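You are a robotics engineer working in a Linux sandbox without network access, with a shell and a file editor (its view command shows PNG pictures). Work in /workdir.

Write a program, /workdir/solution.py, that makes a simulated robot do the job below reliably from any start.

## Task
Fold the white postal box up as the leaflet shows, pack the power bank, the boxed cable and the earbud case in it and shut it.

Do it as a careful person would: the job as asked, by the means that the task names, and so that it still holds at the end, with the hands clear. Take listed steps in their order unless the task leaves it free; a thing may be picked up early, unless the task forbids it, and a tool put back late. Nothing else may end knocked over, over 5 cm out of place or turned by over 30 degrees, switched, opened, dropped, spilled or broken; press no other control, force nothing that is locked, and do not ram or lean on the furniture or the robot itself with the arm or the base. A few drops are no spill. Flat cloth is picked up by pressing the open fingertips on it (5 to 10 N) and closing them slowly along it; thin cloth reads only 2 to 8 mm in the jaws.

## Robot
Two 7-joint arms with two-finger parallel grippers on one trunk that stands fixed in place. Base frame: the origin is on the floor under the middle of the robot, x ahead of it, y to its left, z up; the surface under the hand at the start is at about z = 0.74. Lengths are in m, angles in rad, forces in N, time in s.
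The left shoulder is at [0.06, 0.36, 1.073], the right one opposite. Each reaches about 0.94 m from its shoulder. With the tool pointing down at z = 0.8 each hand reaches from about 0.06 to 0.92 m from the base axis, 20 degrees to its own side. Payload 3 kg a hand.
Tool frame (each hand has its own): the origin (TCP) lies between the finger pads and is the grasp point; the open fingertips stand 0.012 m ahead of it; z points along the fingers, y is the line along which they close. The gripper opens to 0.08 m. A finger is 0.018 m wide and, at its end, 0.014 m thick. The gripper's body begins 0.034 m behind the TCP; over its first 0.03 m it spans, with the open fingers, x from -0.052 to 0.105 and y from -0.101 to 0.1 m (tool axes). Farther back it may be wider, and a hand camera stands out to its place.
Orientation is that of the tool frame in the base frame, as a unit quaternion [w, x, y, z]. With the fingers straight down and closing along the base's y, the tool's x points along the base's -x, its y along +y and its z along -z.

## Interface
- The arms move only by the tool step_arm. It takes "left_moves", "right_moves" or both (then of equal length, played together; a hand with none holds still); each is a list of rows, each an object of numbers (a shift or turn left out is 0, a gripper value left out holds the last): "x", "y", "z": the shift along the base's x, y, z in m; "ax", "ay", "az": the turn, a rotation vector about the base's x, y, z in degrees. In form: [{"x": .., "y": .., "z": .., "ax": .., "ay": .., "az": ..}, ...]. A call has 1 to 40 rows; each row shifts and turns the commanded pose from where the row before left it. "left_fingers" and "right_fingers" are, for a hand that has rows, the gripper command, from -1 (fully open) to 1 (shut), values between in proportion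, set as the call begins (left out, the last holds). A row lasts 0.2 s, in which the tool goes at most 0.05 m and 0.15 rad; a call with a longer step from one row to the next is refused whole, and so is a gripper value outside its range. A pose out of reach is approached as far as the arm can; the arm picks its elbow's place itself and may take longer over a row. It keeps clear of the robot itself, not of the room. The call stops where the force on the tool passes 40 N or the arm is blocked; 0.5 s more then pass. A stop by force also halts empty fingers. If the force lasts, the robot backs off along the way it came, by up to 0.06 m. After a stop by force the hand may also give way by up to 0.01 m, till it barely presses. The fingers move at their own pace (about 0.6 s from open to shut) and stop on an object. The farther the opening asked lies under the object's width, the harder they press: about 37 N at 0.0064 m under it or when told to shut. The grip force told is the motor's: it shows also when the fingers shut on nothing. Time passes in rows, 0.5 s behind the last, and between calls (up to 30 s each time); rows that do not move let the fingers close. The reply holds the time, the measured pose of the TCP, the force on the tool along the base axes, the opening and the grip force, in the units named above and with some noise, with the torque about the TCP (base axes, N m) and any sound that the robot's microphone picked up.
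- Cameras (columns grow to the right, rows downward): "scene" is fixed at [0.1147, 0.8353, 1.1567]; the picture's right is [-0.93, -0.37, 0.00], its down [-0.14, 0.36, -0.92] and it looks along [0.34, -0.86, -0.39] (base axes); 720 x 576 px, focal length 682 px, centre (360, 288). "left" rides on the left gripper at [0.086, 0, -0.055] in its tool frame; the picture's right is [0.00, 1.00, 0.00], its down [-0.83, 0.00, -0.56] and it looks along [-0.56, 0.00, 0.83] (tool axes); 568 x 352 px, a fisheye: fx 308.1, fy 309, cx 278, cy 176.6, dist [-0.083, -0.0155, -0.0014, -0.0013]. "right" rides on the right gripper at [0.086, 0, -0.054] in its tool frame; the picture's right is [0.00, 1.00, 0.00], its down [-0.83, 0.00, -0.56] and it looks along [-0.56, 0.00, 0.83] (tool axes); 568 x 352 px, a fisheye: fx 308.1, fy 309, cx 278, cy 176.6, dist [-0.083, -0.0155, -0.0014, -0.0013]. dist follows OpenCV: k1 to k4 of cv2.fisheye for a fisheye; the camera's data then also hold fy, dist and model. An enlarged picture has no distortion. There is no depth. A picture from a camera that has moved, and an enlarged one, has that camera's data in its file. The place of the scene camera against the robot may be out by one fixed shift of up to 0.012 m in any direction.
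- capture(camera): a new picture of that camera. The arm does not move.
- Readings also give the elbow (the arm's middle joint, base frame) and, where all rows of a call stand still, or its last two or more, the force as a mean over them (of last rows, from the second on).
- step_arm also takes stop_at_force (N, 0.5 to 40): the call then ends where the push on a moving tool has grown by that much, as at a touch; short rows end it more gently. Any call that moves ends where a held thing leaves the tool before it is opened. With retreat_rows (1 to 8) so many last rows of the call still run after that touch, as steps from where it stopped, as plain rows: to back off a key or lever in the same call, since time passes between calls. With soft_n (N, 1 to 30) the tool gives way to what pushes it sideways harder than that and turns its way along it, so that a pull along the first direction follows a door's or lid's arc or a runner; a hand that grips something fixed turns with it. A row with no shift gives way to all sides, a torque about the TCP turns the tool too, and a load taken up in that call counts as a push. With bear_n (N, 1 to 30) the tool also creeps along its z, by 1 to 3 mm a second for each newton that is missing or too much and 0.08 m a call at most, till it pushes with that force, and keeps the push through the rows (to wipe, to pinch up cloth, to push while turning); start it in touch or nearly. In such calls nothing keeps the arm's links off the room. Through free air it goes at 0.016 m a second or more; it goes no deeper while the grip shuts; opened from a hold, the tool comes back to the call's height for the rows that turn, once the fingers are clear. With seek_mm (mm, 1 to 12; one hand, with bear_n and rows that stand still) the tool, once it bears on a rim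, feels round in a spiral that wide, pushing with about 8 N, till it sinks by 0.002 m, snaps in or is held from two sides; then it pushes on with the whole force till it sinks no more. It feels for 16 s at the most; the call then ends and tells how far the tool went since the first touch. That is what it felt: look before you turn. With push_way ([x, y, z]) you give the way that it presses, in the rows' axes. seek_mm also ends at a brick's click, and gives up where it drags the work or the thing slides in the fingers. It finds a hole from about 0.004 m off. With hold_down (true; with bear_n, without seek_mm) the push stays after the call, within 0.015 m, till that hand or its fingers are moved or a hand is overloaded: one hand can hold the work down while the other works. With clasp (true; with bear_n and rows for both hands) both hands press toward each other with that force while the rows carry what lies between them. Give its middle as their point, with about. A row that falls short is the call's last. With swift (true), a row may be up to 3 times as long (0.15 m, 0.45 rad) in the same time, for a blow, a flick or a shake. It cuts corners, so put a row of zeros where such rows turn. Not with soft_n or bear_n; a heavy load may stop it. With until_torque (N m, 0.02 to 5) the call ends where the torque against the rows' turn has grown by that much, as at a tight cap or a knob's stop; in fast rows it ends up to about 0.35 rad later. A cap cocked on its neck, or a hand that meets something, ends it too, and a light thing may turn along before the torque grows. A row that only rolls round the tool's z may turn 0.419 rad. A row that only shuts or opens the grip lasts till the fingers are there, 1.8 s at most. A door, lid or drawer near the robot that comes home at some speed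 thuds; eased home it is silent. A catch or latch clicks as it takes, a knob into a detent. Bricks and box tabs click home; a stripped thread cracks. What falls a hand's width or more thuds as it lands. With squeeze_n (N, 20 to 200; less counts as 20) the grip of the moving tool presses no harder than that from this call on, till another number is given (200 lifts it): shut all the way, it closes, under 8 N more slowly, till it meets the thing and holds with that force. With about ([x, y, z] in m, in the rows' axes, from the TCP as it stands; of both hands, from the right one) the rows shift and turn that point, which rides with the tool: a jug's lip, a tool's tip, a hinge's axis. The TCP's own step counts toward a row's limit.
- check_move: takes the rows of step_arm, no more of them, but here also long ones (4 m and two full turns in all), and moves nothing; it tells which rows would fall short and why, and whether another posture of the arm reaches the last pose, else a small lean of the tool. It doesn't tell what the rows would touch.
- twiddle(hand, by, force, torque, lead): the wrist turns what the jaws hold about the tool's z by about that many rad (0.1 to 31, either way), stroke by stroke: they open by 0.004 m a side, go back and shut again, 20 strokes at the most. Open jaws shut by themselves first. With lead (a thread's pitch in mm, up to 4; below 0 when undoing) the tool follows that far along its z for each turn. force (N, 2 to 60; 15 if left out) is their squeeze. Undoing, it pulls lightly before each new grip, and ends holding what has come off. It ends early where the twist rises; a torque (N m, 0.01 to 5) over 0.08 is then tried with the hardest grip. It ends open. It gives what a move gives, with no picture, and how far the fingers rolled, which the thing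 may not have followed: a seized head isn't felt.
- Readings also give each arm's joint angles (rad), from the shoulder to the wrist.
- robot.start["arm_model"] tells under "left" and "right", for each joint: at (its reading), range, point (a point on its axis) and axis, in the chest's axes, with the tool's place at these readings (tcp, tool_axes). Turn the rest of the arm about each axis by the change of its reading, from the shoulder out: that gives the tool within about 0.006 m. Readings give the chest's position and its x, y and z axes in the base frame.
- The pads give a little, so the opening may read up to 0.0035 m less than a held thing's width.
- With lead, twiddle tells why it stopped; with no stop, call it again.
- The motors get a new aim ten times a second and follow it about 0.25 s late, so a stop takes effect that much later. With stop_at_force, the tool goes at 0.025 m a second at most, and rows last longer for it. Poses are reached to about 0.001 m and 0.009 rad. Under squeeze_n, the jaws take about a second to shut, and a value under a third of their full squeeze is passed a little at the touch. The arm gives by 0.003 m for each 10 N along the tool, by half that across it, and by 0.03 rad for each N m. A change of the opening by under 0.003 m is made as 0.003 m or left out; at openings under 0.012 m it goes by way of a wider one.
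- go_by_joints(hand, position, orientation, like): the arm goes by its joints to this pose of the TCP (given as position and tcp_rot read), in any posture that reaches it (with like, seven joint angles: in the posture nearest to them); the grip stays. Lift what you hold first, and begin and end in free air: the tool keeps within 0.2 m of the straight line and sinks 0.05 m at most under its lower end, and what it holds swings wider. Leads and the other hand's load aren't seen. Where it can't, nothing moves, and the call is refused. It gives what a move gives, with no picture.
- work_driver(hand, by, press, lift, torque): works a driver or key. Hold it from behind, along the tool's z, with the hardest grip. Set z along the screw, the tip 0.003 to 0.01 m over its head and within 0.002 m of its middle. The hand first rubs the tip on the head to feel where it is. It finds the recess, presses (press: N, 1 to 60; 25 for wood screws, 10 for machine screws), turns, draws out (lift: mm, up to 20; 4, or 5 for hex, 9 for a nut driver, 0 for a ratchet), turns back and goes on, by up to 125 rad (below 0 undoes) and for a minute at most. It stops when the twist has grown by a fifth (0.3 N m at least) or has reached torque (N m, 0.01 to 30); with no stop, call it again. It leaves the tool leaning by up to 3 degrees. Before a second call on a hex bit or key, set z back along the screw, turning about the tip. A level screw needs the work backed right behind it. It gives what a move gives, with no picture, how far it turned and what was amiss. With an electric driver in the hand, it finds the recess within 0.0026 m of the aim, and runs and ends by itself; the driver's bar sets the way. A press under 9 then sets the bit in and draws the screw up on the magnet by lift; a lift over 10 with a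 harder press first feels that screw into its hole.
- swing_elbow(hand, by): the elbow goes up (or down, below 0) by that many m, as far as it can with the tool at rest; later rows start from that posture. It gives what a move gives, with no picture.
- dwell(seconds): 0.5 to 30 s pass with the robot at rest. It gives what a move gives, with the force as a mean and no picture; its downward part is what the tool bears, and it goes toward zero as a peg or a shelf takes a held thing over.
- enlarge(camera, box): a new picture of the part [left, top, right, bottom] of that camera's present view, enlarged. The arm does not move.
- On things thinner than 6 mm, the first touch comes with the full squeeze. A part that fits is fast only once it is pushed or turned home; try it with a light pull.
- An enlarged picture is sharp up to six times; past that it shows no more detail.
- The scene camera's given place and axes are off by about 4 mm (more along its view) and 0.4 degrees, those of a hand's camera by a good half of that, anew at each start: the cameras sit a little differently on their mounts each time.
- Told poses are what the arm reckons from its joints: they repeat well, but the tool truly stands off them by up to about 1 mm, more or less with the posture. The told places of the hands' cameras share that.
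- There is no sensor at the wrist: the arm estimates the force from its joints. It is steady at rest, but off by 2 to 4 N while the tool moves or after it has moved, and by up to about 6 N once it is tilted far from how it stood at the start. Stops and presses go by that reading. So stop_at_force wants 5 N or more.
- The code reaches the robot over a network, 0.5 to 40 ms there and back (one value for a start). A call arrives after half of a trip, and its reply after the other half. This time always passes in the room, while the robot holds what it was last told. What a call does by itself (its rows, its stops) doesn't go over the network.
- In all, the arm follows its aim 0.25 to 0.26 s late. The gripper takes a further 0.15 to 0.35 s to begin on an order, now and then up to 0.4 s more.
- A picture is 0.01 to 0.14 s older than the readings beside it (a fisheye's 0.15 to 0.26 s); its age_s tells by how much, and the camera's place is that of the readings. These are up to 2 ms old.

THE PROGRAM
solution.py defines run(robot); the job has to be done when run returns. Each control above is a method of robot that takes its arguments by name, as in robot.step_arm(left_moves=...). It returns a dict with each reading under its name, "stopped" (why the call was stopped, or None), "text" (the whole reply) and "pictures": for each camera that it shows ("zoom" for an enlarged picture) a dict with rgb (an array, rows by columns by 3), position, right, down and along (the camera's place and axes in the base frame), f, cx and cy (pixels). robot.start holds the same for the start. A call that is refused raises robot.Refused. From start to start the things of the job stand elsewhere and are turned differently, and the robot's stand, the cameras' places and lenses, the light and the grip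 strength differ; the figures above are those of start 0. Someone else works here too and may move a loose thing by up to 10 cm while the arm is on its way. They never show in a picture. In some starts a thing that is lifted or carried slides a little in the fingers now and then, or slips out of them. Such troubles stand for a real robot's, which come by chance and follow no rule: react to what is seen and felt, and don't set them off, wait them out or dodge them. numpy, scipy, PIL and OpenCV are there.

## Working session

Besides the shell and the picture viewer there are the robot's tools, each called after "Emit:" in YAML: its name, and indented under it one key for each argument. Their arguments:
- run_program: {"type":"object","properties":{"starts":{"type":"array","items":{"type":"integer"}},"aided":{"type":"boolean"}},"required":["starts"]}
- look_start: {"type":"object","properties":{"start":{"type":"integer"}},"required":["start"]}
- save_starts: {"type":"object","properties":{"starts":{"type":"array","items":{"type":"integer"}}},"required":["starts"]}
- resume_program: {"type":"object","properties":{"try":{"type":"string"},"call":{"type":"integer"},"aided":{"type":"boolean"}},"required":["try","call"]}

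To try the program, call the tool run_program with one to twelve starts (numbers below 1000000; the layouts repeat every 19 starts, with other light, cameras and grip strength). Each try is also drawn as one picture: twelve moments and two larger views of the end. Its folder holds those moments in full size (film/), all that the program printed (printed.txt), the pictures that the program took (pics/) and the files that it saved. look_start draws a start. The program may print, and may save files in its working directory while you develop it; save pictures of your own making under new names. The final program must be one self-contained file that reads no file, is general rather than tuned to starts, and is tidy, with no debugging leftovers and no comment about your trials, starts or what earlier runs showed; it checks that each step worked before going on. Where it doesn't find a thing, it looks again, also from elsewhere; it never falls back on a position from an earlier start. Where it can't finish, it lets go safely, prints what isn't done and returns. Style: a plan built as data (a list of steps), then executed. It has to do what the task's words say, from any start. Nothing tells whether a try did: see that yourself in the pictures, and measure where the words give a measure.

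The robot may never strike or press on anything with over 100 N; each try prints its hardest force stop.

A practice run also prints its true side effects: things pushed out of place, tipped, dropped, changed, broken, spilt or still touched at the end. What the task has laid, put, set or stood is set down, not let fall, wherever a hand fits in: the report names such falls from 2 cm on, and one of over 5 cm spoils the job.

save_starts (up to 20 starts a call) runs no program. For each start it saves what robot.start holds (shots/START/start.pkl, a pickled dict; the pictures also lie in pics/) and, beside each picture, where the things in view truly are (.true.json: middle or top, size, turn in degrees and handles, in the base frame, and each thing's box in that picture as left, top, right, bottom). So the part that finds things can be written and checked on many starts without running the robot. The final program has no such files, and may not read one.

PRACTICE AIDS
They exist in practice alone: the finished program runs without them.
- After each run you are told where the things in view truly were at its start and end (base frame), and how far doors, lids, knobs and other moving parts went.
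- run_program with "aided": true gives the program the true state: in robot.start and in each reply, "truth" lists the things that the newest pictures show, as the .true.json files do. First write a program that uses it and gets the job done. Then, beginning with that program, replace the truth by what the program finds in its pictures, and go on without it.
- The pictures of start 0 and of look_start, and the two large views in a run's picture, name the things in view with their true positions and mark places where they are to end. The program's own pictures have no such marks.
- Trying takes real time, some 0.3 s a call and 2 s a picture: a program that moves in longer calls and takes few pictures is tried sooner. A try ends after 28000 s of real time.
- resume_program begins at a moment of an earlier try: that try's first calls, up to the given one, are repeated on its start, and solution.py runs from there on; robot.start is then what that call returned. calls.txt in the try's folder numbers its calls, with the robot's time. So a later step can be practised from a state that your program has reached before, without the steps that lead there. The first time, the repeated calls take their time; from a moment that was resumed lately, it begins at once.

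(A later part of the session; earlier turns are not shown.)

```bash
        self.freshen()
        pictures = self.overview()
        self.find_items(pictures)
        try:
            self.believe(self.state, pictures)
        except Failed:
            self.believe(find_box(self.state, pictures, self.state["yaw"] + steps(-45, 45, 3)), pictures)
        self.freshen()
        self.believe(self.state, [self.picture(self.box.front_hand)])
        if self.state["back wall"] < 20 and self.astray() > 30:
            self.clear_the_way()
            self.square_up()

    # ------------------------------------------------------------ making room

    def outline_of(self, name):
        (length, width), item = ITEMS[name], self.items[name]
        return rectangle(Frame(*item.middle, item.angle), -length / 2, length / 2, -width / 2, width / 2)

    def on_the_way(self, share):
        """The state with the box dragged that share of the way to its target."""
        spin = (self.target["yaw"] - self.state["yaw"] + 180) % 360 - 180
        return {**self.state, "yaw": self.state["yaw"] + share * spin,
                **{key: self.state[key] + share * (self.target[key] - self.state[key]) for key in "xy"}}

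    def astray(self):
        """How far the box's ends lie off their target; along the box it matters half as much."""
        ends = np.array([(0, -175, 0), (0, 300, 0)])
        return np.abs((placed(self.target).local(self.box.world(ends)) - ends) * (1, 0.5, 0)).max()

    def make_room(self):
        """Picks a place for the blank with room for the hands all round, and clears it."""
        def cost(target):
            cramped = patch([rectangle(placed(target), -168, 202, -195, 320)]) & ~self.table
            return abs(target["x"] - 0.5) + CELL * cramped.sum() / 20

        mirror = self.box.mirror
        self.target = min(({"x": x, "y": -0.06 * mirror, "yaw": 90 - 90 * mirror} for x in np.arange(0.35, 0.72, 0.005)), key=cost)
        self.clear_the_way()

    def clear_the_way(self):
        """Sets aside the items that lie where the box is dragged and worked."""
        needed = patch([rectangle(placed(self.target), -195, 195, -225, 375)])
        for share in steps(0, 1, 0.2):
            needed |= footprint(self.on_the_way(share), 20)
        for name in sorted(ITEMS, key=lambda name: -abs(self.items[name].middle[1])):
            if (patch([self.outline_of(name)]) & needed).any() and not self.packed(name):
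                taken = needed | ~self.table | patch([self.outline_of(other) for other in ITEMS if other != name], 15)
                room = cv2.distanceTransform(np.uint8(~taken), cv2.DIST_L2, 5) * CELL * 1000
                spots = GRID[(room > ITEMS[name][0] / 2 + 20) & (GRID[..., 0] > 0.3) & (GRID[..., 0] < 0.72)]
                require(len(spots), "there is no room for the %s" % name)
                spot = spots[np.linalg.norm(spots - self.items[name].middle, axis=1).argmin()]
                hand = self.pick(name)
                self.put(hand, name, ROOM.pose((*1000 * spot, 0), 0), 30)
                self.withdraw(hand)

    def square_up(self):
        """Drags the box to its target, with two fingertips pressed on its lid."""
        hand, spot = self.box.lid_hand, (0, 150)
        self.freshen()
        self.look(OTHER[hand])
        for _ in range(4):
            if self.astray() < 7:
                return
            self.press(hand, spot, -90, (0, 0), 20)
            way = [placed(self.on_the_way(share)).pose((*spot, 0), -90) for share in np.linspace(0, 1, 9)]
            pressing = self.arms.aim[hand][0] - way[0][0]
            self.go(hand, [(place + pressing, rot) for place, rot in way], pace=8, spin=2)
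            self.rise(hand, pace=20)
            self.state = self.on_the_way(1)
            self.stand_back(hand)
            self.stand_back(OTHER[hand])
            self.believe(self.state, list(map(self.picture, HANDS)))
        raise Failed("the box doesn't follow the fingers")

    # ------------------------------------------------------------ handling the items

    def withdraw(self, hand):
        """Takes the hand up and to its own side, clear of the leaflet."""
        self.rise(hand, 170)
        place, rot = self.arms.aim[hand]
        self.go(hand, [(np.array([self.target["x"], 0.33 * OWN_SIDE[hand], place[2]]), rot)])

    def in_jaws(self, hand, name):
        return abs(self.arms.opening(hand) - ITEMS[name][1]) < 5

    def pick(self, name, offset=0):
        """Takes the item across its width, `offset` mm from its middle toward what is to be its back end."""
        hand = HANDS[int(self.items[name].middle[1] < 0)]
        side, blocked = OWN_SIDE[hand], self.within & ~self.table
        toward_camera = offset if hand == self.box.lid_hand else -offset

        def grasp(height, yaw):
            item = self.items[name]
            yaw += (item.angle - yaw + 90) % 180 - 90
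            return ROOM.pose((*(1000 * item.middle - toward_camera * np.array([cos(yaw), sin(yaw)])), height), yaw)

        def awkward(yaw):
            place, rot = grasp(0, yaw)
            return abs(yaw * side + 45) + (patch([[place, place + 0.1 * rot[:, 0]]], 30) & blocked).sum()

        self.withdraw(OTHER[hand])
        self.withdraw(hand)
        yaw = min((y for y in self.items[name].angle + np.array([-360, -180, 0, 180]) if -200 < y * side < 50), key=awkward)
        (x, _, _), (place, rot) = self.arms.aim[hand][0], grasp(170, yaw)
        self.arms.by_joints(hand, (self.arms.aim[hand][0], rot), 90 + yaw * side)
        self.go(hand, [(np.array([x, *place[1:]]), rot)], jaws={hand: 80}, squeeze_n=200)
        for height in (150, 60, 60, 60, 60):
            self.go(hand, [grasp(height, yaw)], rest=3)
            before, seen = self.items[name], find_item(self.state, self.picture(hand), name, self.within)
            require(seen, "the %s isn't where it was" % name)
            self.items[name] = seen
            if height < 100 and np.linalg.norm(seen.middle - before.middle) < 0.008:
                break
        self.go(hand, [grasp(6, yaw)], jaws={hand: ITEMS[name][1] + 22}, pace=5, stop_at_force=12)
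        self.arms.grip(hand, 0, squeeze_n=20)
        self.arms.wait(0.5)
        require(self.in_jaws(hand, name), "the %s isn't in the jaws" % name)
        self.load = hand, name, grasp(0, yaw)
        return hand

    def put(self, hand, name, pose, clearance, offset=None):
        """Carries the item, `clearance` mm over the table, and sets it down with the fingertips over `pose`.
        `offset` tells where along it the item has to be held for that."""
        def over(height):
            return pose[0] + [0, 0, (6 + height) / 1000], pose[1]

        length, width = ITEMS[name]
        place, rot = self.raised(self.arms.aim[hand], 6 + clearance)
        back = np.array([min(place[0], pose[0][0] + 0.06), *place[1:]])
        self.go(hand, [(place, rot), (back, rot), over(clearance)], pace=20, spin=7, rest=2)
        require(self.in_jaws(hand, name), "the %s has slipped out" % name)
        if offset is not None:
            expected = length / 2 - (offset if hand == self.box.lid_hand else -offset)
            reach = sticking_out(self.state, self.picture(hand), name, self.arms.pose(hand))
            require(abs(reach - expected) < 9, "the %s has slid by %.0f mm in the jaws" % (name, reach - expected))
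        try:
            self.go(hand, [over(-2)], pace=5, stop_at_force=7)
        except Failed:
            require(self.arms.pose(hand)[0][2] < over(12)[0][2], "the %s doesn't reach the bottom" % name)
        self.load = None
        self.arms.grip(hand, width + 7, squeeze_n=200)
        self.rise(hand, pace=20)
        self.go(hand, [self.raised(self.arms.aim[hand], 130)], jaws={hand: 80}, rest=2)
        require(name not in self.find_items([self.picture(hand)]), "the %s isn't where it was set down" % name)

    def packed(self, name):
        (x, y, _), item = BERTHS[name], self.items[name]
        off = self.box.local((*item.middle, 0))[:2] - (x, y)
        return abs(off[0]) < 9 and abs(off[1]) < 12 and abs(sin(item.angle - self.state["yaw"])) > cos(12)

    def pack(self, name):
        x, y, offset = BERTHS[name]
        if not self.packed(name):
            self.look(self.box.front_hand)
            hand = self.pick(name, offset)
            berth = self.box.pose((x, y + offset, 2 * HALF), 90 if hand == self.box.front_hand else -90)
            self.put(hand, name, berth, 56, offset)
            self.withdraw(hand)
        require(self.packed(name), "the %s isn't in its place" % name)

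    # ------------------------------------------------------------ working a flap

    def meet_edge(self, hand, flap, length, push):
        """Feels for the table beside the flap's edge and slides the pad's corner lightly along it against that edge.
        Returns how far inside the edge the hand is then aimed, and the force that it felt in free air."""
        self.go(hand, [flap.pose(length + 5, 8)], pace=20)
        free = self.arms.force(hand)
        self.go(hand, [flap.pose(length + 4, -2)], pace=3)
        table = np.clip(flap.corner(self.arms.pose(hand))[1], -0.5, 1.5)
        inset, level = 1.5, table - 1
        self.go(hand, [flap.pose(length + 4, level)])
        for round_ in range(12):
            self.go(hand, [flap.pose(length - inset, level)], pace=2)
            felt, hover = self.arms.force(hand) - free, flap.corner(self.arms.pose(hand))[1] - table
            lack = push - felt @ flap.outward
            if felt[2] > 8 + round_:
                level += 0.12 * felt[2]
            elif hover > 0.4 and lack > push / 2 and round_ < 4:
                level -= hover + 0.2
            elif lack > 2 and inset < 16:
                inset += min(0.4 * lack, 3.5)
            else:
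                break
        return inset, free

    def lift_flap(self, hand, flap, edges, push):
        """Pushes the pad against the flap's edge and takes it along `edges` by friction, pushing harder as the crease
        stiffens. A stroke that slips off leaves the edge a little higher, which gives the next one a better hold."""
        length, push = edges[0][0], push + min(self.attempt, 3)
        give = 0.45 * push
        self.go(hand, [flap.pose(length + 6, SAFE)], jaws={hand: flap.width})
        for _ in range(4):
            inset, free = self.meet_edge(hand, flap, length, push)
            path = []
            for along, up, slope in edges[1:]:
                deep, lead = give + min(slope / 3, 5), min(slope / 4, 4)
                path.append(flap.pose(along - deep * cos(slope) - lead * sin(slope) + give - inset,
                                      up - deep * sin(slope) + lead * cos(slope) - 0.5))
            self.go(hand, path[:4], pace=6)
            if (self.arms.force(hand) - free) @ flap.outward > 5:
                self.go(hand, path[4:], pace=6)
                return self.go(hand, [flap.pose(length + 6, 0.7 * up)], pace=10)
            self.go(hand, [flap.pose(length + 5, edges[4][1])], pace=10)

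    def push_flap(self, hand, flap, length, last, dwell):
        """Pushes a flap that stands a little open on to `last` degrees and lets it come back."""
        def behind(a):
            if a <= 90:
                return flap.pose((length - 3) * cos(a) + HALF * sin(a), max(2.0, HALF + length * sin(a) - 8 - 6 * cos(a)))
            return flap.pose((length - 8) * cos(a) + HALF * sin(a), HALF + (length - 8) * sin(a) - HALF * cos(a))

        self.go(hand, [flap.pose(length + 8, SAFE)], jaws={hand: flap.width})
        self.go(hand, [flap.pose(length + 8, 20), flap.pose(length + 6, 3)], pace=15)
        self.go(hand, [behind(a) for a in steps(18, last, 7)], pace=7)
        if dwell:
            self.arms.wait(min(dwell * (1 + self.attempt), 30))
        self.go(hand, [behind(a) for a in steps(last, last / 2 - 12, 12)[1:]], pace=15)

    def check_angle(self, hand, name, least):
        self.look(hand)
        require(self.state[name] >= least, "the %s stands at only %.0f degrees" % (name, self.state[name]))

    def check_height(self, hand, name, least):
        self.look(hand)
        require(self.height(name) >= least, "the %s is lifted by only %.0f mm" % (name, self.height(name)))

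    # ------------------------------------------------------------ the folds

    def lift_side(self, side):
        hand, name = self.box.front_hand, SIDES[side] + "side"
        if self.height(name) >= 8:
            return
        self.hold(self.box.lid_hand, (0, 28), -90, (0, 20), 30)
        flap = Flap(self.box, (101.6 * side, -32), (side, 0), 90, 22)
        self.unsure[name] = ANY_ANGLE
        self.go(hand, [self.in_lane(flap.pose(51, SAFE), -120)])
        self.lift_flap(hand, flap, [chain([45], [a]) for a in steps(0, 60, 5)], 13)
        self.leave(hand, -120)
        self.check_height(hand, name, 8)

    def fold_side(self, side):
        hand, name = self.box.front_hand, SIDES[side] + "side"
        self.lift_side(side)
        self.hold(self.box.lid_hand, (0, 45), -90, (0, 4), 28)
        flap = Flap(self.box, (101.6 * side, -52), (side, 0), 90, 20)
        self.unsure.update({name: ANY_ANGLE, **{SIDES[side] + ear: (-60, 10) for ear in ("front ear", "back ear")}})
        self.go(hand, [self.in_lane(flap.pose(53, SAFE), -110)])
        self.push_flap(hand, flap, 45, 161, 15)
        self.leave(hand, -110)
        self.check_angle(hand, name, 82)

    def fold_ear(self, side, end):
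        """end: -1 for a front ear, 1 for a back ear. The shut fingers lean away from the ear, so
        that they push it low down and don't tip the side that it hangs on."""
        hand, name = self.box.front_hand, SIDES[side] + ("front ear" if end < 0 else "back ear")

        def behind(a, gap=0, z=11):
            off = 8.7 * abs(cos(a)) + 13 * abs(sin(a)) + HALF + gap
            inward, outward = 36 * sin(a) - off * cos(a), 36 * cos(a) + off * sin(a)
            lean = side * 6 * cos(a), end * 17 * max(sin(a), 0)
            return self.box.pose((side * (101.6 - inward), end * (73.1 + outward), z), 0, lean)

        if end < 0:
            self.hold(self.box.lid_hand, (0, 105), -90, (0, 4), 20)
        else:
            self.hold(self.box.lid_hand, (0, 250), -90, (0, 20), 22)
        self.unsure[name] = -60, 124
        self.go(hand, [self.in_lane(behind(-40, 4, 150), -150), behind(-40, 4, SAFE)], jaws={hand: 0})
        self.go(hand, [behind(-40, 4)], pace=25)
        self.go(hand, [behind(a) for a in steps(-40, 154, 10)], pace=9)
        self.arms.wait(6 * (1 + self.attempt))
        self.go(hand, [behind(a) for a in steps(154, 65, 15)[1:]], pace=15)
        self.check_angle(hand, name, 78)

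    def lift_front(self):
        hand = self.box.front_hand
        if self.height("front wall") >= 10:
            return
        self.hold(self.box.lid_hand, (0, 45), -90, (0, 4), 30)
        flap = Flap(self.box, (18, -76.6), (0, -1), 0, 22, 60)
        self.unsure["wall top"] = ANY_ANGLE
        self.lift_flap(hand, flap, [chain(FRONT, (0, a, min(a, 16))) for a in steps(0, 30, 3)], 14)
        self.check_height(hand, "front wall", 10)

    def raise_front(self):
        hand = self.box.front_hand

        def behind(angles, inset, tilt):
            along, up, slope = chain(FRONT, angles)
            steep = max(slope, 90 - tilt)
            along += HALF * sin(slope) - inset * cos(slope) - 9 * cos(steep)
            up += HALF - HALF * cos(slope) - inset * sin(slope) - 9 * sin(steep)
            return flap.pose(along, max(up, FINGER * sin(tilt)), tilt)

        self.lift_front()
        self.hold(self.box.lid_hand, (0, 45), -90, (0, 4), 30)
        flap = Flap(self.box, (0, -76.6), (0, -1), 0, 0, 45)
        self.unsure["front wall"] = ANY_ANGLE
        self.go(hand, [flap.pose(103, SAFE, 6)], jaws={hand: 45})
        self.go(hand, [flap.pose(103, 20, 6), flap.pose(101, 1, 6)], pace=12)
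        self.go(hand, [behind((0, 6, 5), 5, 6), behind((1, 11, 9), 6, 6), behind((3, 16, 14), 5, 12), behind((9, 19, 16), 3, 22),
                       behind((20, 19, 16), 1, 32), *(behind((a, 18, 15), 0, 35) for a in steps(28, 68, 8))], pace=6, spin=5)
        self.arms.wait(4 * (1 + self.attempt))
        self.go(hand, [behind((a, 10, 5), -3, 35) for a in (60, 40, 20)], pace=15)
        self.check_height(hand, "front wall", 45)

    def roll_front(self):
        """The inner finger pushes the front up and folds it over the ears while the outer one keeps it
        upright. The hand then slides down over the double wall and squeezes its tabs into their slots."""
        hand = self.box.front_hand

        def inner_tip(y, z, tilt, width):
            return self.box.pose((0, y, z), 0, (0, -tilt), (0, width / 2))

        def behind(angles, gap=0):
            along, up, slope = chain((*FRONT[:2], 24), angles)
            off = HALF + gap + FINGER * max(0, sin(slope + 35))
            return inner_tip(-76.6 - along - off * sin(slope), max(HALF + up - off * cos(slope), 34), 35, 36)

        def slide(*stations):
            for y, z, tilt, width in stations:
                self.insist(hand, inner_tip(y, z, tilt, width), pace=3, spin=3, jaws={hand: width})

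        if self.state["front wall"] < 80:
            self.hold(self.box.lid_hand, (0, 62), -90, (0, 4), 28)
            self.unsure.update({"front wall": (10, 96), "wall top": (0, 100), "inner wall": (0, 100)})
            self.arms.sounds, start = "", behind((30, 8, 6), 14)
            self.go(hand, [self.in_lane(self.raised(start, 150), -200), self.in_lane(start, -200)], jaws={hand: 36})
            self.go(hand, [start], pace=20)
            self.go(hand, [behind((a, 18, 14)) for a in steps(36, 85, 6)], pace=7)
            slide((-46, 66, 35, 36), (-54, 58, 35, 36), (-53, 50, 32, 33), (-50.5, 38, 28, 32))
            self.leave(self.box.lid_hand, 190)
            slide((-50, 22, 8, 29), (-49.5, 11, -10, 29))
            for width in (23, 17, 0):
                outer_tip = self.box.pose((0, -81, 15), 0, (0, 10), (0, -max(width, 13) / 2))
                self.insist(hand, outer_tip, pace=3, spin=3, jaws={hand: width})
            self.insist(hand, self.box.pose((0, -73.2, 12), 0), pace=3, spin=3)
            self.insist(hand, self.box.pose((0, -73.2, 0), 0), pace=2, squeeze_n=20)
            self.arms.grip(hand, 40, squeeze_n=200)
            if "click" in self.arms.sounds:
                self.state, self.unsure = {**self.state, **LOCKED}, {}
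            self.check_angle(hand, "front wall", 80)
        self.state.update(LOCKED)

    def lift_wing(self, side):
        hand, name = self.box.lid_hand, SIDES[side] + "wing"
        if self.height(name) >= 7:
            return
        self.hold(self.box.front_hand, (0, 178), 90, (0, -20), 30, 70)
        flap = Flap(self.box, (97 * side, 226), (side, 0), -90, 22)
        self.unsure[name] = ANY_ANGLE
        self.go(hand, [self.in_lane(flap.pose(43, SAFE), 290)])
        self.lift_flap(hand, flap, [chain([37], [a]) for a in steps(0, 60, 5)], 14)
        self.leave(hand, 290)
        self.check_height(hand, name, 7)

    def fold_wing(self, side):
        hand, name = self.box.lid_hand, SIDES[side] + "wing"
        self.lift_wing(side)
        self.hold(self.box.front_hand, (0, 178), 90, (0, -20), 30, 70)
        flap = Flap(self.box, (97 * side, 228), (side, 0), -90, 22)
        self.unsure[name] = ANY_ANGLE
        self.go(hand, [self.in_lane(flap.pose(45, SAFE), 290)])
        self.push_flap(hand, flap, 37, 160, 10)
        self.leave(hand, 290)
        self.check_angle(hand, name, 86)

    def lift_lid_flap(self):
        hand = self.box.lid_hand
        if self.height("lid flap") >= 7:
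            return
        self.hold(self.box.front_hand, (-12, 170), 0, (-20, 0), 30, 70)
        flap = Flap(self.box, (20, 264.6), (0, 1), -180, 22, 60)
        self.unsure["lid flap"] = 0, 50
        self.go(hand, [self.in_lane(flap.pose(43, 150), 340)])
        self.lift_flap(hand, flap, [chain([37], [a]) for a in steps(0, 60, 5)], 17)
        self.leave(hand, 340)
        self.check_height(hand, "lid flap", 7)

    def fold_lid_flap(self):
        """The flap is left well short of upright: springing out against the wall, it will keep the lid shut."""
        hand = self.box.lid_hand
        self.lift_lid_flap()
        self.hold(self.box.front_hand, (-12, 170), 0, (-20, 0), 30, 70)
        flap = Flap(self.box, (22, 264.6), (0, 1), -180, 22, 60)
        self.unsure["lid flap"] = ANY_ANGLE
        self.go(hand, [self.in_lane(flap.pose(45, 150), 340)])
        self.push_flap(hand, flap, 37, min(138 + 8 * self.attempt, 160), 0)
        self.leave(hand, 340)
        self.stand_back(self.box.front_hand)
        self.state["lid flap"] = 65
        self.check_angle(hand, "lid flap", 57)

    # ------------------------------------------------------------ shutting

    def shut(self):
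        if self.state["back wall"] + self.state["lid"] < 170:
            self.freshen()
            self.look(self.box.front_hand)
            self.steady_front()
            self.park(self.box.lid_hand, 330, -180)
            self.unsure.update({"back wall": (0, 94), "lid": (0, 98)})
            self.swing_lid()
            self.tuck_flap()
            self.rise(self.box.lid_hand, 230, pace=10)
            self.state["lid flap"] = 86
            self.look(self.box.front_hand)
        require(self.state["back wall"] + self.state["lid"] >= 170, "the lid doesn't stay shut")
        self.freshen()

    def steady_front(self):
        """The front hand bears on the front wall's top, leaning well back to let the lid's flap pass."""
        hand = self.box.front_hand
        self.go(hand, [self.box.pose((0, -78, z), 90, (0, -41)) for z in (SAFE, 56)], jaws={hand: 80})
        self.go(hand, [self.box.pose((0, -76.5, 40), 90, (0, -41))], pace=3)
        self.look(self.box.lid_hand)

    def swing_lid(self):
        """The outer finger swings the lid over till the wings are in, then slides back behind the back wall,
        which leaves the lid under the inner finger."""
        hand, flap = self.box.lid_hand, Flap(self.box, (0, 76.6), (0, 1), -180, 0)
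        wall, lid = self.state["back wall"], self.state["lid"]

        def behind(wall, lid, inset, tilt, bite=0):
            along, up, slope = chain((45, 143), (wall, lid))
            steep = max(slope, 90 - tilt)
            return flap.pose(along - inset * cos(steep) + (HALF - bite) * sin(steep),
                             HALF + up - inset * sin(steep) - HALF * cos(steep), tilt)

        if wall < 20:
            self.go(hand, [flap.pose(218, SAFE), flap.pose(218, 12)], jaws={hand: 80})
            self.go(hand, [flap.pose(212, 2.5), flap.pose(186, 2.5)], pace=4)
            path = [behind(a, a, a / 2, 2 + a, 3) for a in steps(2, 8, 2)]
            path += [behind(a, a, 0.8 * a - 1, 1.5 * a, 3) for a in steps(10, 20, 2)]
        else:
            self.go(hand, [self.raised(behind(wall, lid, 17, 40, -25), 230)], jaws={hand: 80})
            path = [behind(wall, lid, 17, 40, -25)]
        path += [behind(a, 23, 17, 33) for a in steps(24, 90, 6) if a + 23 > wall + lid]
        path += [behind(90, a, 17, a + 2) for a in steps(32, 44, 6) if a == 44 or a + 90 > wall + lid]
        path += [behind(90, 45, 80, 47, -2), behind(90, 45, 143, 47, -2)]
        self.go(hand, [*path, flap.pose(11, 48, 47), flap.pose(10, 39, 48), flap.pose(1.4, 39, 48)], pace=8, spin=4)

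    def tuck_flap(self):
        """The sides of the front hand's fingers lead the flap's edge in over the front wall, and the lid is pressed home."""
        hand, other = self.box.front_hand, self.box.lid_hand
        brace = Flap(self.box, (0, 76.6), (0, 1), -180, 0)

        def edge(y, z):
            return self.box.pose((0, y, z), 90, (0, -22), (0, 8.5))

        self.go(hand, [self.box.pose((0, y, 56), 90, (0, -41)) for y in (-84, -125)], pace=10)
        self.go(other, [brace.pose(1.4, 35, 28)], pace=4, spin=3)
        self.go(hand, [edge(-108, 66)], pace=10)
        self.go(hand, [edge(-88, 65), edge(-76, 59), edge(-61, 56)], pace=3)
        self.arms.move({hand: [edge(-62, 56), edge(-66, 56)], other: [brace.pose(1.4, 33, 18)]}, pace=1.5, spin=2)
        self.go(hand, [edge(-90, 60), edge(-130, 90)], pace=10)
        self.go(other, [brace.pose(1.4, 31, 9)], pace=2, spin=2)
        self.arms.wait(min(10 * (1 + self.attempt), 30))


# ---------------------------------------------------------------- the plan

PLAN = [
    ("find the things", Job.survey),
    ("make room for the blank", Job.make_room),
    ("lay the blank square", Job.square_up),
    ("lift the far side", Job.lift_side, 1),
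    ("lift the near side", Job.lift_side, -1),
    ("fold the far side up", Job.fold_side, 1),
    ("fold the near side up", Job.fold_side, -1),
    ("fold the far front ear in", Job.fold_ear, 1, -1),
    ("fold the near front ear in", Job.fold_ear, -1, -1),
    ("lift the front", Job.lift_front),
    ("raise the front wall", Job.raise_front),
    ("roll the inner wall in", Job.roll_front),
    ("fold the far back ear in", Job.fold_ear, 1, 1),
    ("fold the near back ear in", Job.fold_ear, -1, 1),
    ("change hands", Job.freshen),
    ("lift the far wing", Job.lift_wing, 1),
    ("fold the far wing up", Job.fold_wing, 1),
    ("lift the near wing", Job.lift_wing, -1),
    ("fold the near wing up", Job.fold_wing, -1),
    ("turn the hands", Job.freshen),
    ("lift the lid's flap", Job.lift_lid_flap),
    ("fold the lid's flap up", Job.fold_lid_flap),
    *(("pack the " + name, Job.pack, name) for name in ITEMS),
    ("shut the lid", Job.shut),
]
TRIES = 5


def carry_out(job, move, arguments):
    """Does one step; after a mishap it takes stock and tries again. Tells whether the step worked."""
    for job.attempt in range(TRIES):
        try:
            if job.attempt:
                job.take_stock()
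            move(job, *arguments)
            return True
        except (Failed, job.robot.Refused) as trouble:
            print("  %s" % trouble)
    return False


def run(robot):
    job = Job(robot)
    for number, (title, move, *arguments) in enumerate(PLAN):
        print(title)
        if not carry_out(job, move, arguments):
            with suppress(Failed, robot.Refused):
                job.let_go()
            print("Not done: " + "; ".join(step[0] for step in PLAN[number:]))
            return
    print("The box is packed and shut.")
E
python3 - <<'P'
p='/workdir/dev/core.py'; s=open(p).read()
s=s.replace("from collections import namedtuple\n","from collections import namedtuple\nfrom contextlib import suppress\n")
open(p,'w').write(s)
p='/workdir/dev/eyes.py'; s=open(p).read()
s=s.replace('def find_blank(state, pictures):\n    """The state with the box moved to where its footprint matches the pictures best."""','def find_box(state, pictures, yaws):\n    """The state with the box moved to where its footprint matches the pictures best."""')
s=s.replace("for yaw in range(-178, 180, 3):","for yaw in yaws:").replace("print_","shape")
a=s.index("def measured(")
s=s[:a]+'''def sticking_out(state, picture, name, pose):
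    """How far the item in the jaws of a tool at `pose` reaches toward the camera, in mm."""
    along = np.arange(0, 85)
    line = (pose[0] + along[:, None] / 1000 * pose[1][:, 0])[None, :, :2]
    base = 1000 * (pose[0][2] - TABLE_Z) - TIP - 6
    inside = picture.from_above(state, name, base + 4, line) & picture.from_above(state, name, base + ITEM_HEIGHT - 2, line)
    return (along * inside).max()


def measured(state, pictures, moved):
    """The state brought up to date with the pictures; `moved` gives, for panels that were moved, the angles to try."""
    def best_angle(name, panels):
        return max(range(*moved[name], 2),
                   key=lambda a: sum(picture.agreement({**state, name: a}, panels) for picture in pictures) @ (1, -2))

    loose = {panel for name in moved for panel in hanging_on(name)}
    state = fitted(state, pictures, PLACE, (20, 8, 3), [name for name in PANELS if name not in loose])
    for name in moved:
        beyond = {panel for other in moved if other in hanging_on(name)[1:] for panel in hanging_on(other)}
        state[name] = best_angle(name, [panel for panel in hanging_on(name) if panel not in beyond])
    return fitted(state, pictures, {**PLACE, **dict.fromkeys(moved, 4)}, (4, 2))
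'''
open(p,'w').write(s)
p='/workdir/dev/log.py'; s=open(p).read()
a=s.index("def _wrap("); b=s.index("_fi=find_item")
s=s[:a]+'''_bel=Job.believe
def believe(j,guess,pictures):
    before=dict(guess); moved=dict(j.unsure); ok=False
    try: _bel(j,guess,pictures); ok=True
    finally:
        compare(j,('look' if ok else 'MISFIT')+(' x%d'%len(pictures))*(len(pictures)>1),before,moved); log('   AGREE',sum(p.agreement(j.state) for p in pictures)/len(pictures))
Job.believe=believe
_so=sticking_out
def sticking_out(*a):
    r=_so(*a); log('   STICK',r); return r
'''+s[b:]
s=s.replace('''        try: carry_out(job,getattr(Job,move.__name__),arguments)
        except (Failed,robot.Refused):
            job.let_go(); print('NOT DONE'); return''','''        if not carry_out(job,getattr(Job,move.__name__),arguments):
            with suppress(Failed,robot.Refused): job.let_go()
            print('NOT DONE'); return''')
s=s.replace("print(number,title,'call',spy.n,'t=%.0f'%job.arms.last['clock']); log(","_STEP[0]=number; log(")
s=s.replace("log('=====',number,title)","log('=====',number,title,'call',spy.n)")
s=s.replace("_LOG=open(","_STEP=[0]; _OUT=[]; _pr=print\ndef print(*a,**k):\n    if k: return _pr(*a,**k)\n    _pr('[%d]'%_STEP[0],*[str(x).strip()[:110] for x in a]); log('   PRINT',*a)\n_LOG=open(")
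s=s.replace("if moved or s or e is None or abs(e[:2]).max()>2.5 or abs(e[2])>0.5 or tag=='survey': print('    ',tag,pic[0],e,s)","if tag[0]=='M' or e is None or abs(e[:2]).max()>3.5 or abs(e[2])>0.8: print(tag,pic[0],e,s)\n    elif moved: _OUT.append(' '.join('%s=%.0f/%s'%(_short(k),st[k],'%.0f'%tr[k] if k in tr else '?') for k in moved if k==list(moved)[0] or 'ear' not in k.split()))")
s=s.replace("    if tr is None: print('    ',tag,pic[0],'x %.3f y %.3f yaw %.1f'%(st['x'],st['y'],st['yaw']),*['%s=%.0f'%(_short(k),st[k]) for k in moved]); return","    if tr is None: _OUT.extend('%s=%.0f'%(_short(k),st[k]) for k in moved); return")
s=s.replace("print('NOT DONE')","_pr(*_OUT); print('NOT DONE')").replace("    print('END call'","    _pr(*_OUT); print('END call'")
s=s.replace("CFG=dict(first=0,last=99,truth=True","CFG=dict(first=0,last=99,truth=False")
open(p,'w').write(s)
P
./mkd.sh "last=99"; python3 -m pyflakes solution.py 2>/dev/null | head
```

```text
(no output)
```

```bash
cd /workdir && ls && cat mk.sh mkd.sh res.sh lg.sh && wc -l dev/core.py dev/eyes.py dev/fold.py dev/dbg.py dev/log.py
```

```text
__pycache__
dev
lg.sh
mk.sh
mkd.sh
pics
pr.sh
res.sh
runs
shots
solution.py
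start0
summ.py
#!/bin/bash
cd /workdir; cat "$@" > solution.py; python3 -m py_compile solution.py
#!/bin/bash
# usage: mkd.sh "python dict args for CFG" [extra files]
cd /workdir; c="$1"; shift; cat dev/core.py dev/eyes.py dev/fold.py dev/dbg.py dev/log.py "$@" > solution.py; echo "CFG.update($c)" >> solution.py; python3 -m py_compile solution.py
#!/bin/bash
# usage: res.sh RUN STEP "cfg" [extra]  -> builds solution.py resuming at plan step STEP of that run; prints the call
cd /workdir; d=$(ls -d runs/$1* | tail -1); st=$2; c="$3"; shift 3; ./mkd.sh "first=$st,$c" "$@"
python3 - $d/st$st.pkl <<'P'
import sys,base64,zlib,pickle
b=open(sys.argv[1],'rb').read(); open('solution.py','a').write("CFG['state']=%r\n"%base64.b64encode(zlib.compress(b)).decode()); print(sys.argv[1],'call',pickle.loads(b)['call'])
P
#!/bin/bash
# usage: lg.sh RUN from to : log lines of plan steps from..to
d=$(ls -d /workdir/runs/$1* | tail -1); awk -v a=$2 -v b=${3:-$2} '/^=====/{on=($2>=a&&$2<=b)} on' $d/log.txt | sed -e 's/  */ /g; s/\[ /[/g; s/ step / /' | cut -c1-${W:-170}
  135 dev/core.py
  249 dev/eyes.py
  762 dev/fold.py
   46 dev/dbg.py
   87 dev/log.py
 1279 total
```

```bash
cd /workdir && cat dev/core.py
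```

```text
"""Fold the postal box, pack the three things in it and shut it."""
from collections import namedtuple
from contextlib import suppress

import cv2
import numpy as np
from scipy.ndimage import binary_fill_holes
from scipy.optimize import least_squares
from scipy.spatial.transform import Rotation

HANDS = ("left", "right")
TABLE_Z = 0.74
DOWN = np.diag([-1.0, 1.0, -1.0])
ELBOW_OUT = [-1.0, 0.65, 1.35, 2.5, -0.85, 0.85, -0.6]
TIP = 12            # the fingertips stand this far ahead of the TCP


def sin(degrees):
    return np.sin(np.radians(degrees))


def cos(degrees):
    return np.cos(np.radians(degrees))


def turn(axis, degrees):
    return Rotation.from_euler(axis, degrees, degrees=True).as_matrix()


def steps(first, last, most):
    """Values from first to last, both included, at most `most` apart."""
    return np.linspace(first, last, int(np.ceil(abs(last - first) / most)) + 1)


class Failed(Exception):
    """A step did not do what it should."""


class Slipped(Failed):
    """A move ended because what was between the jaws came free."""


# ---------------------------------------------------------------- moving the arms

class Arms:
    """Turns lists of poses (place in m, rotation matrix) into rows for step_arm."""

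    def __init__(self, robot):
        self.robot = robot
        self.last, self.sounds = robot.start, ""
        self.aim = {hand: self.pose(hand) for hand in HANDS}

    def pose(self, hand):
        w, x, y, z = self.last[hand + "_tcp_rot"]
        return np.array(self.last[hand + "_position"]), Rotation.from_quat([x, y, z, w]).as_matrix()

    def force(self, hand):
        return np.array(self.last[hand + "_force"])

    def opening(self, hand):
        return 1000 * self.last[hand + "_opening"]

    def rows(self, hand, poses, pace, spin):
        """The poses passed row by row, no more than `pace` mm and `spin` degrees apart."""
        out, (p, r) = [], self.aim[hand]
        for q, s in poses:
            w = Rotation.from_matrix(s @ r.T).as_rotvec()
            n = int(np.ceil(max(1e-6, 1000 * np.linalg.norm(q - p) / pace, np.degrees(np.linalg.norm(w)) / spin)))
            out += [(p + (q - p) * k / n, Rotation.from_rotvec(w * k / n).as_matrix() @ r) for k in range(1, n + 1)]
            p, r = q, s
        return out

    def deltas(self, hand, path):
        out, (p, r) = [], self.aim[hand]
        for q, s in path:
            w = Rotation.from_matrix(s @ r.T).as_rotvec(degrees=True)
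            out.append(dict(zip(("x", "y", "z", "ax", "ay", "az"), map(float, (*(q - p), *w)))))
            p, r = q, s
        return out

    def move(self, goals, pace=40, spin=8, jaws=None, rest=0, **options):
        """Takes each hand of `goals` through its poses; `jaws` gives openings in mm."""
        paths = {hand: self.rows(hand, poses or [self.aim[hand]], pace, spin) for hand, poses in goals.items()}
        length = max(map(len, paths.values())) + rest
        paths = {hand: path + [path[-1]] * (length - len(path)) for hand, path in paths.items()}
        for hand, width in (jaws or {}).items():
            options[hand + "_fingers"] = float(1 - width / 40)
        for i in range(0, length, 40):
            moves = {hand + "_moves": self.deltas(hand, path[i:i + 40]) for hand, path in paths.items()}
            self.last = self.robot.step_arm(**moves, **options)
            self.sounds += str(self.last.get("heard", ""))
            trouble = self.last["stopped"] or next((v for k, v in self.last.items() if "out of reach" in k), None)
            if trouble:
                self.aim.update({hand: self.pose(hand) for hand in paths})
                raise (Slipped if "left the tool" in trouble else Failed)("the arm stopped: %s" % trouble)
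            self.aim.update({hand: path[i:i + 40][-1] for hand, path in paths.items()})

    def by_joints(self, hand, pose, roll=0):
        """Takes the hand to the pose with the elbow out, which leaves room for the other wrist."""
        x, y, z, w = map(float, Rotation.from_matrix(pose[1]).as_quat())
        self.last = self.robot.go_by_joints(hand=hand, position=list(map(float, pose[0])), orientation=[w, x, y, z], like=[*ELBOW_OUT[:6], ELBOW_OUT[6] + np.radians(roll)])
        self.aim[hand] = self.pose(hand)

    def grip(self, hand, width, **options):
        self.move({hand: []}, jaws={hand: width}, **options)

    def wait(self, seconds):
        self.last = self.robot.dwell(seconds=seconds)


class Frame:
    """The box's own axes, in mm: origin on the table under the middle of its floor, x away from
    the robot, y toward the lid. With the lid on the robot's right they are a mirror image, and
    the two arms swap their parts."""

    def __init__(self, x, y, yaw):
        self.x, self.y, self.yaw = x, y, yaw
        self.mirror = 1 if cos(yaw) > 0 else -1
        self.origin = np.array([x, y, TABLE_Z])
        self.axes = turn("z", yaw) @ np.diag([self.mirror, 1, 1])
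        self.lid_hand, self.front_hand = HANDS[::self.mirror]

    def world(self, point):
        return self.origin + np.asarray(point, float) @ self.axes.T / 1000

    def local(self, point):
        return 1000 * (np.asarray(point, float) - self.origin) @ self.axes

    def pose(self, point, yaw, lean=(0, 0), part=(0, 0)):
        """The tool's pose that puts a part of the fingertips at `point`. The fingers point down, the
        camera is toward -x turned by `yaw`, and the wrist leans toward +x and +y by `lean` degrees.
        `part` is the way from the middle of the tips to that part, before the leaning."""
        tilt = turn("y", lean[0]) @ turn("x", -lean[1])
        place = np.asarray(point, float) - tilt @ [*part, -TIP]
        return self.world(place), self.axes @ tilt @ turn("z", yaw) @ DOWN @ np.diag([1, self.mirror, 1])
```

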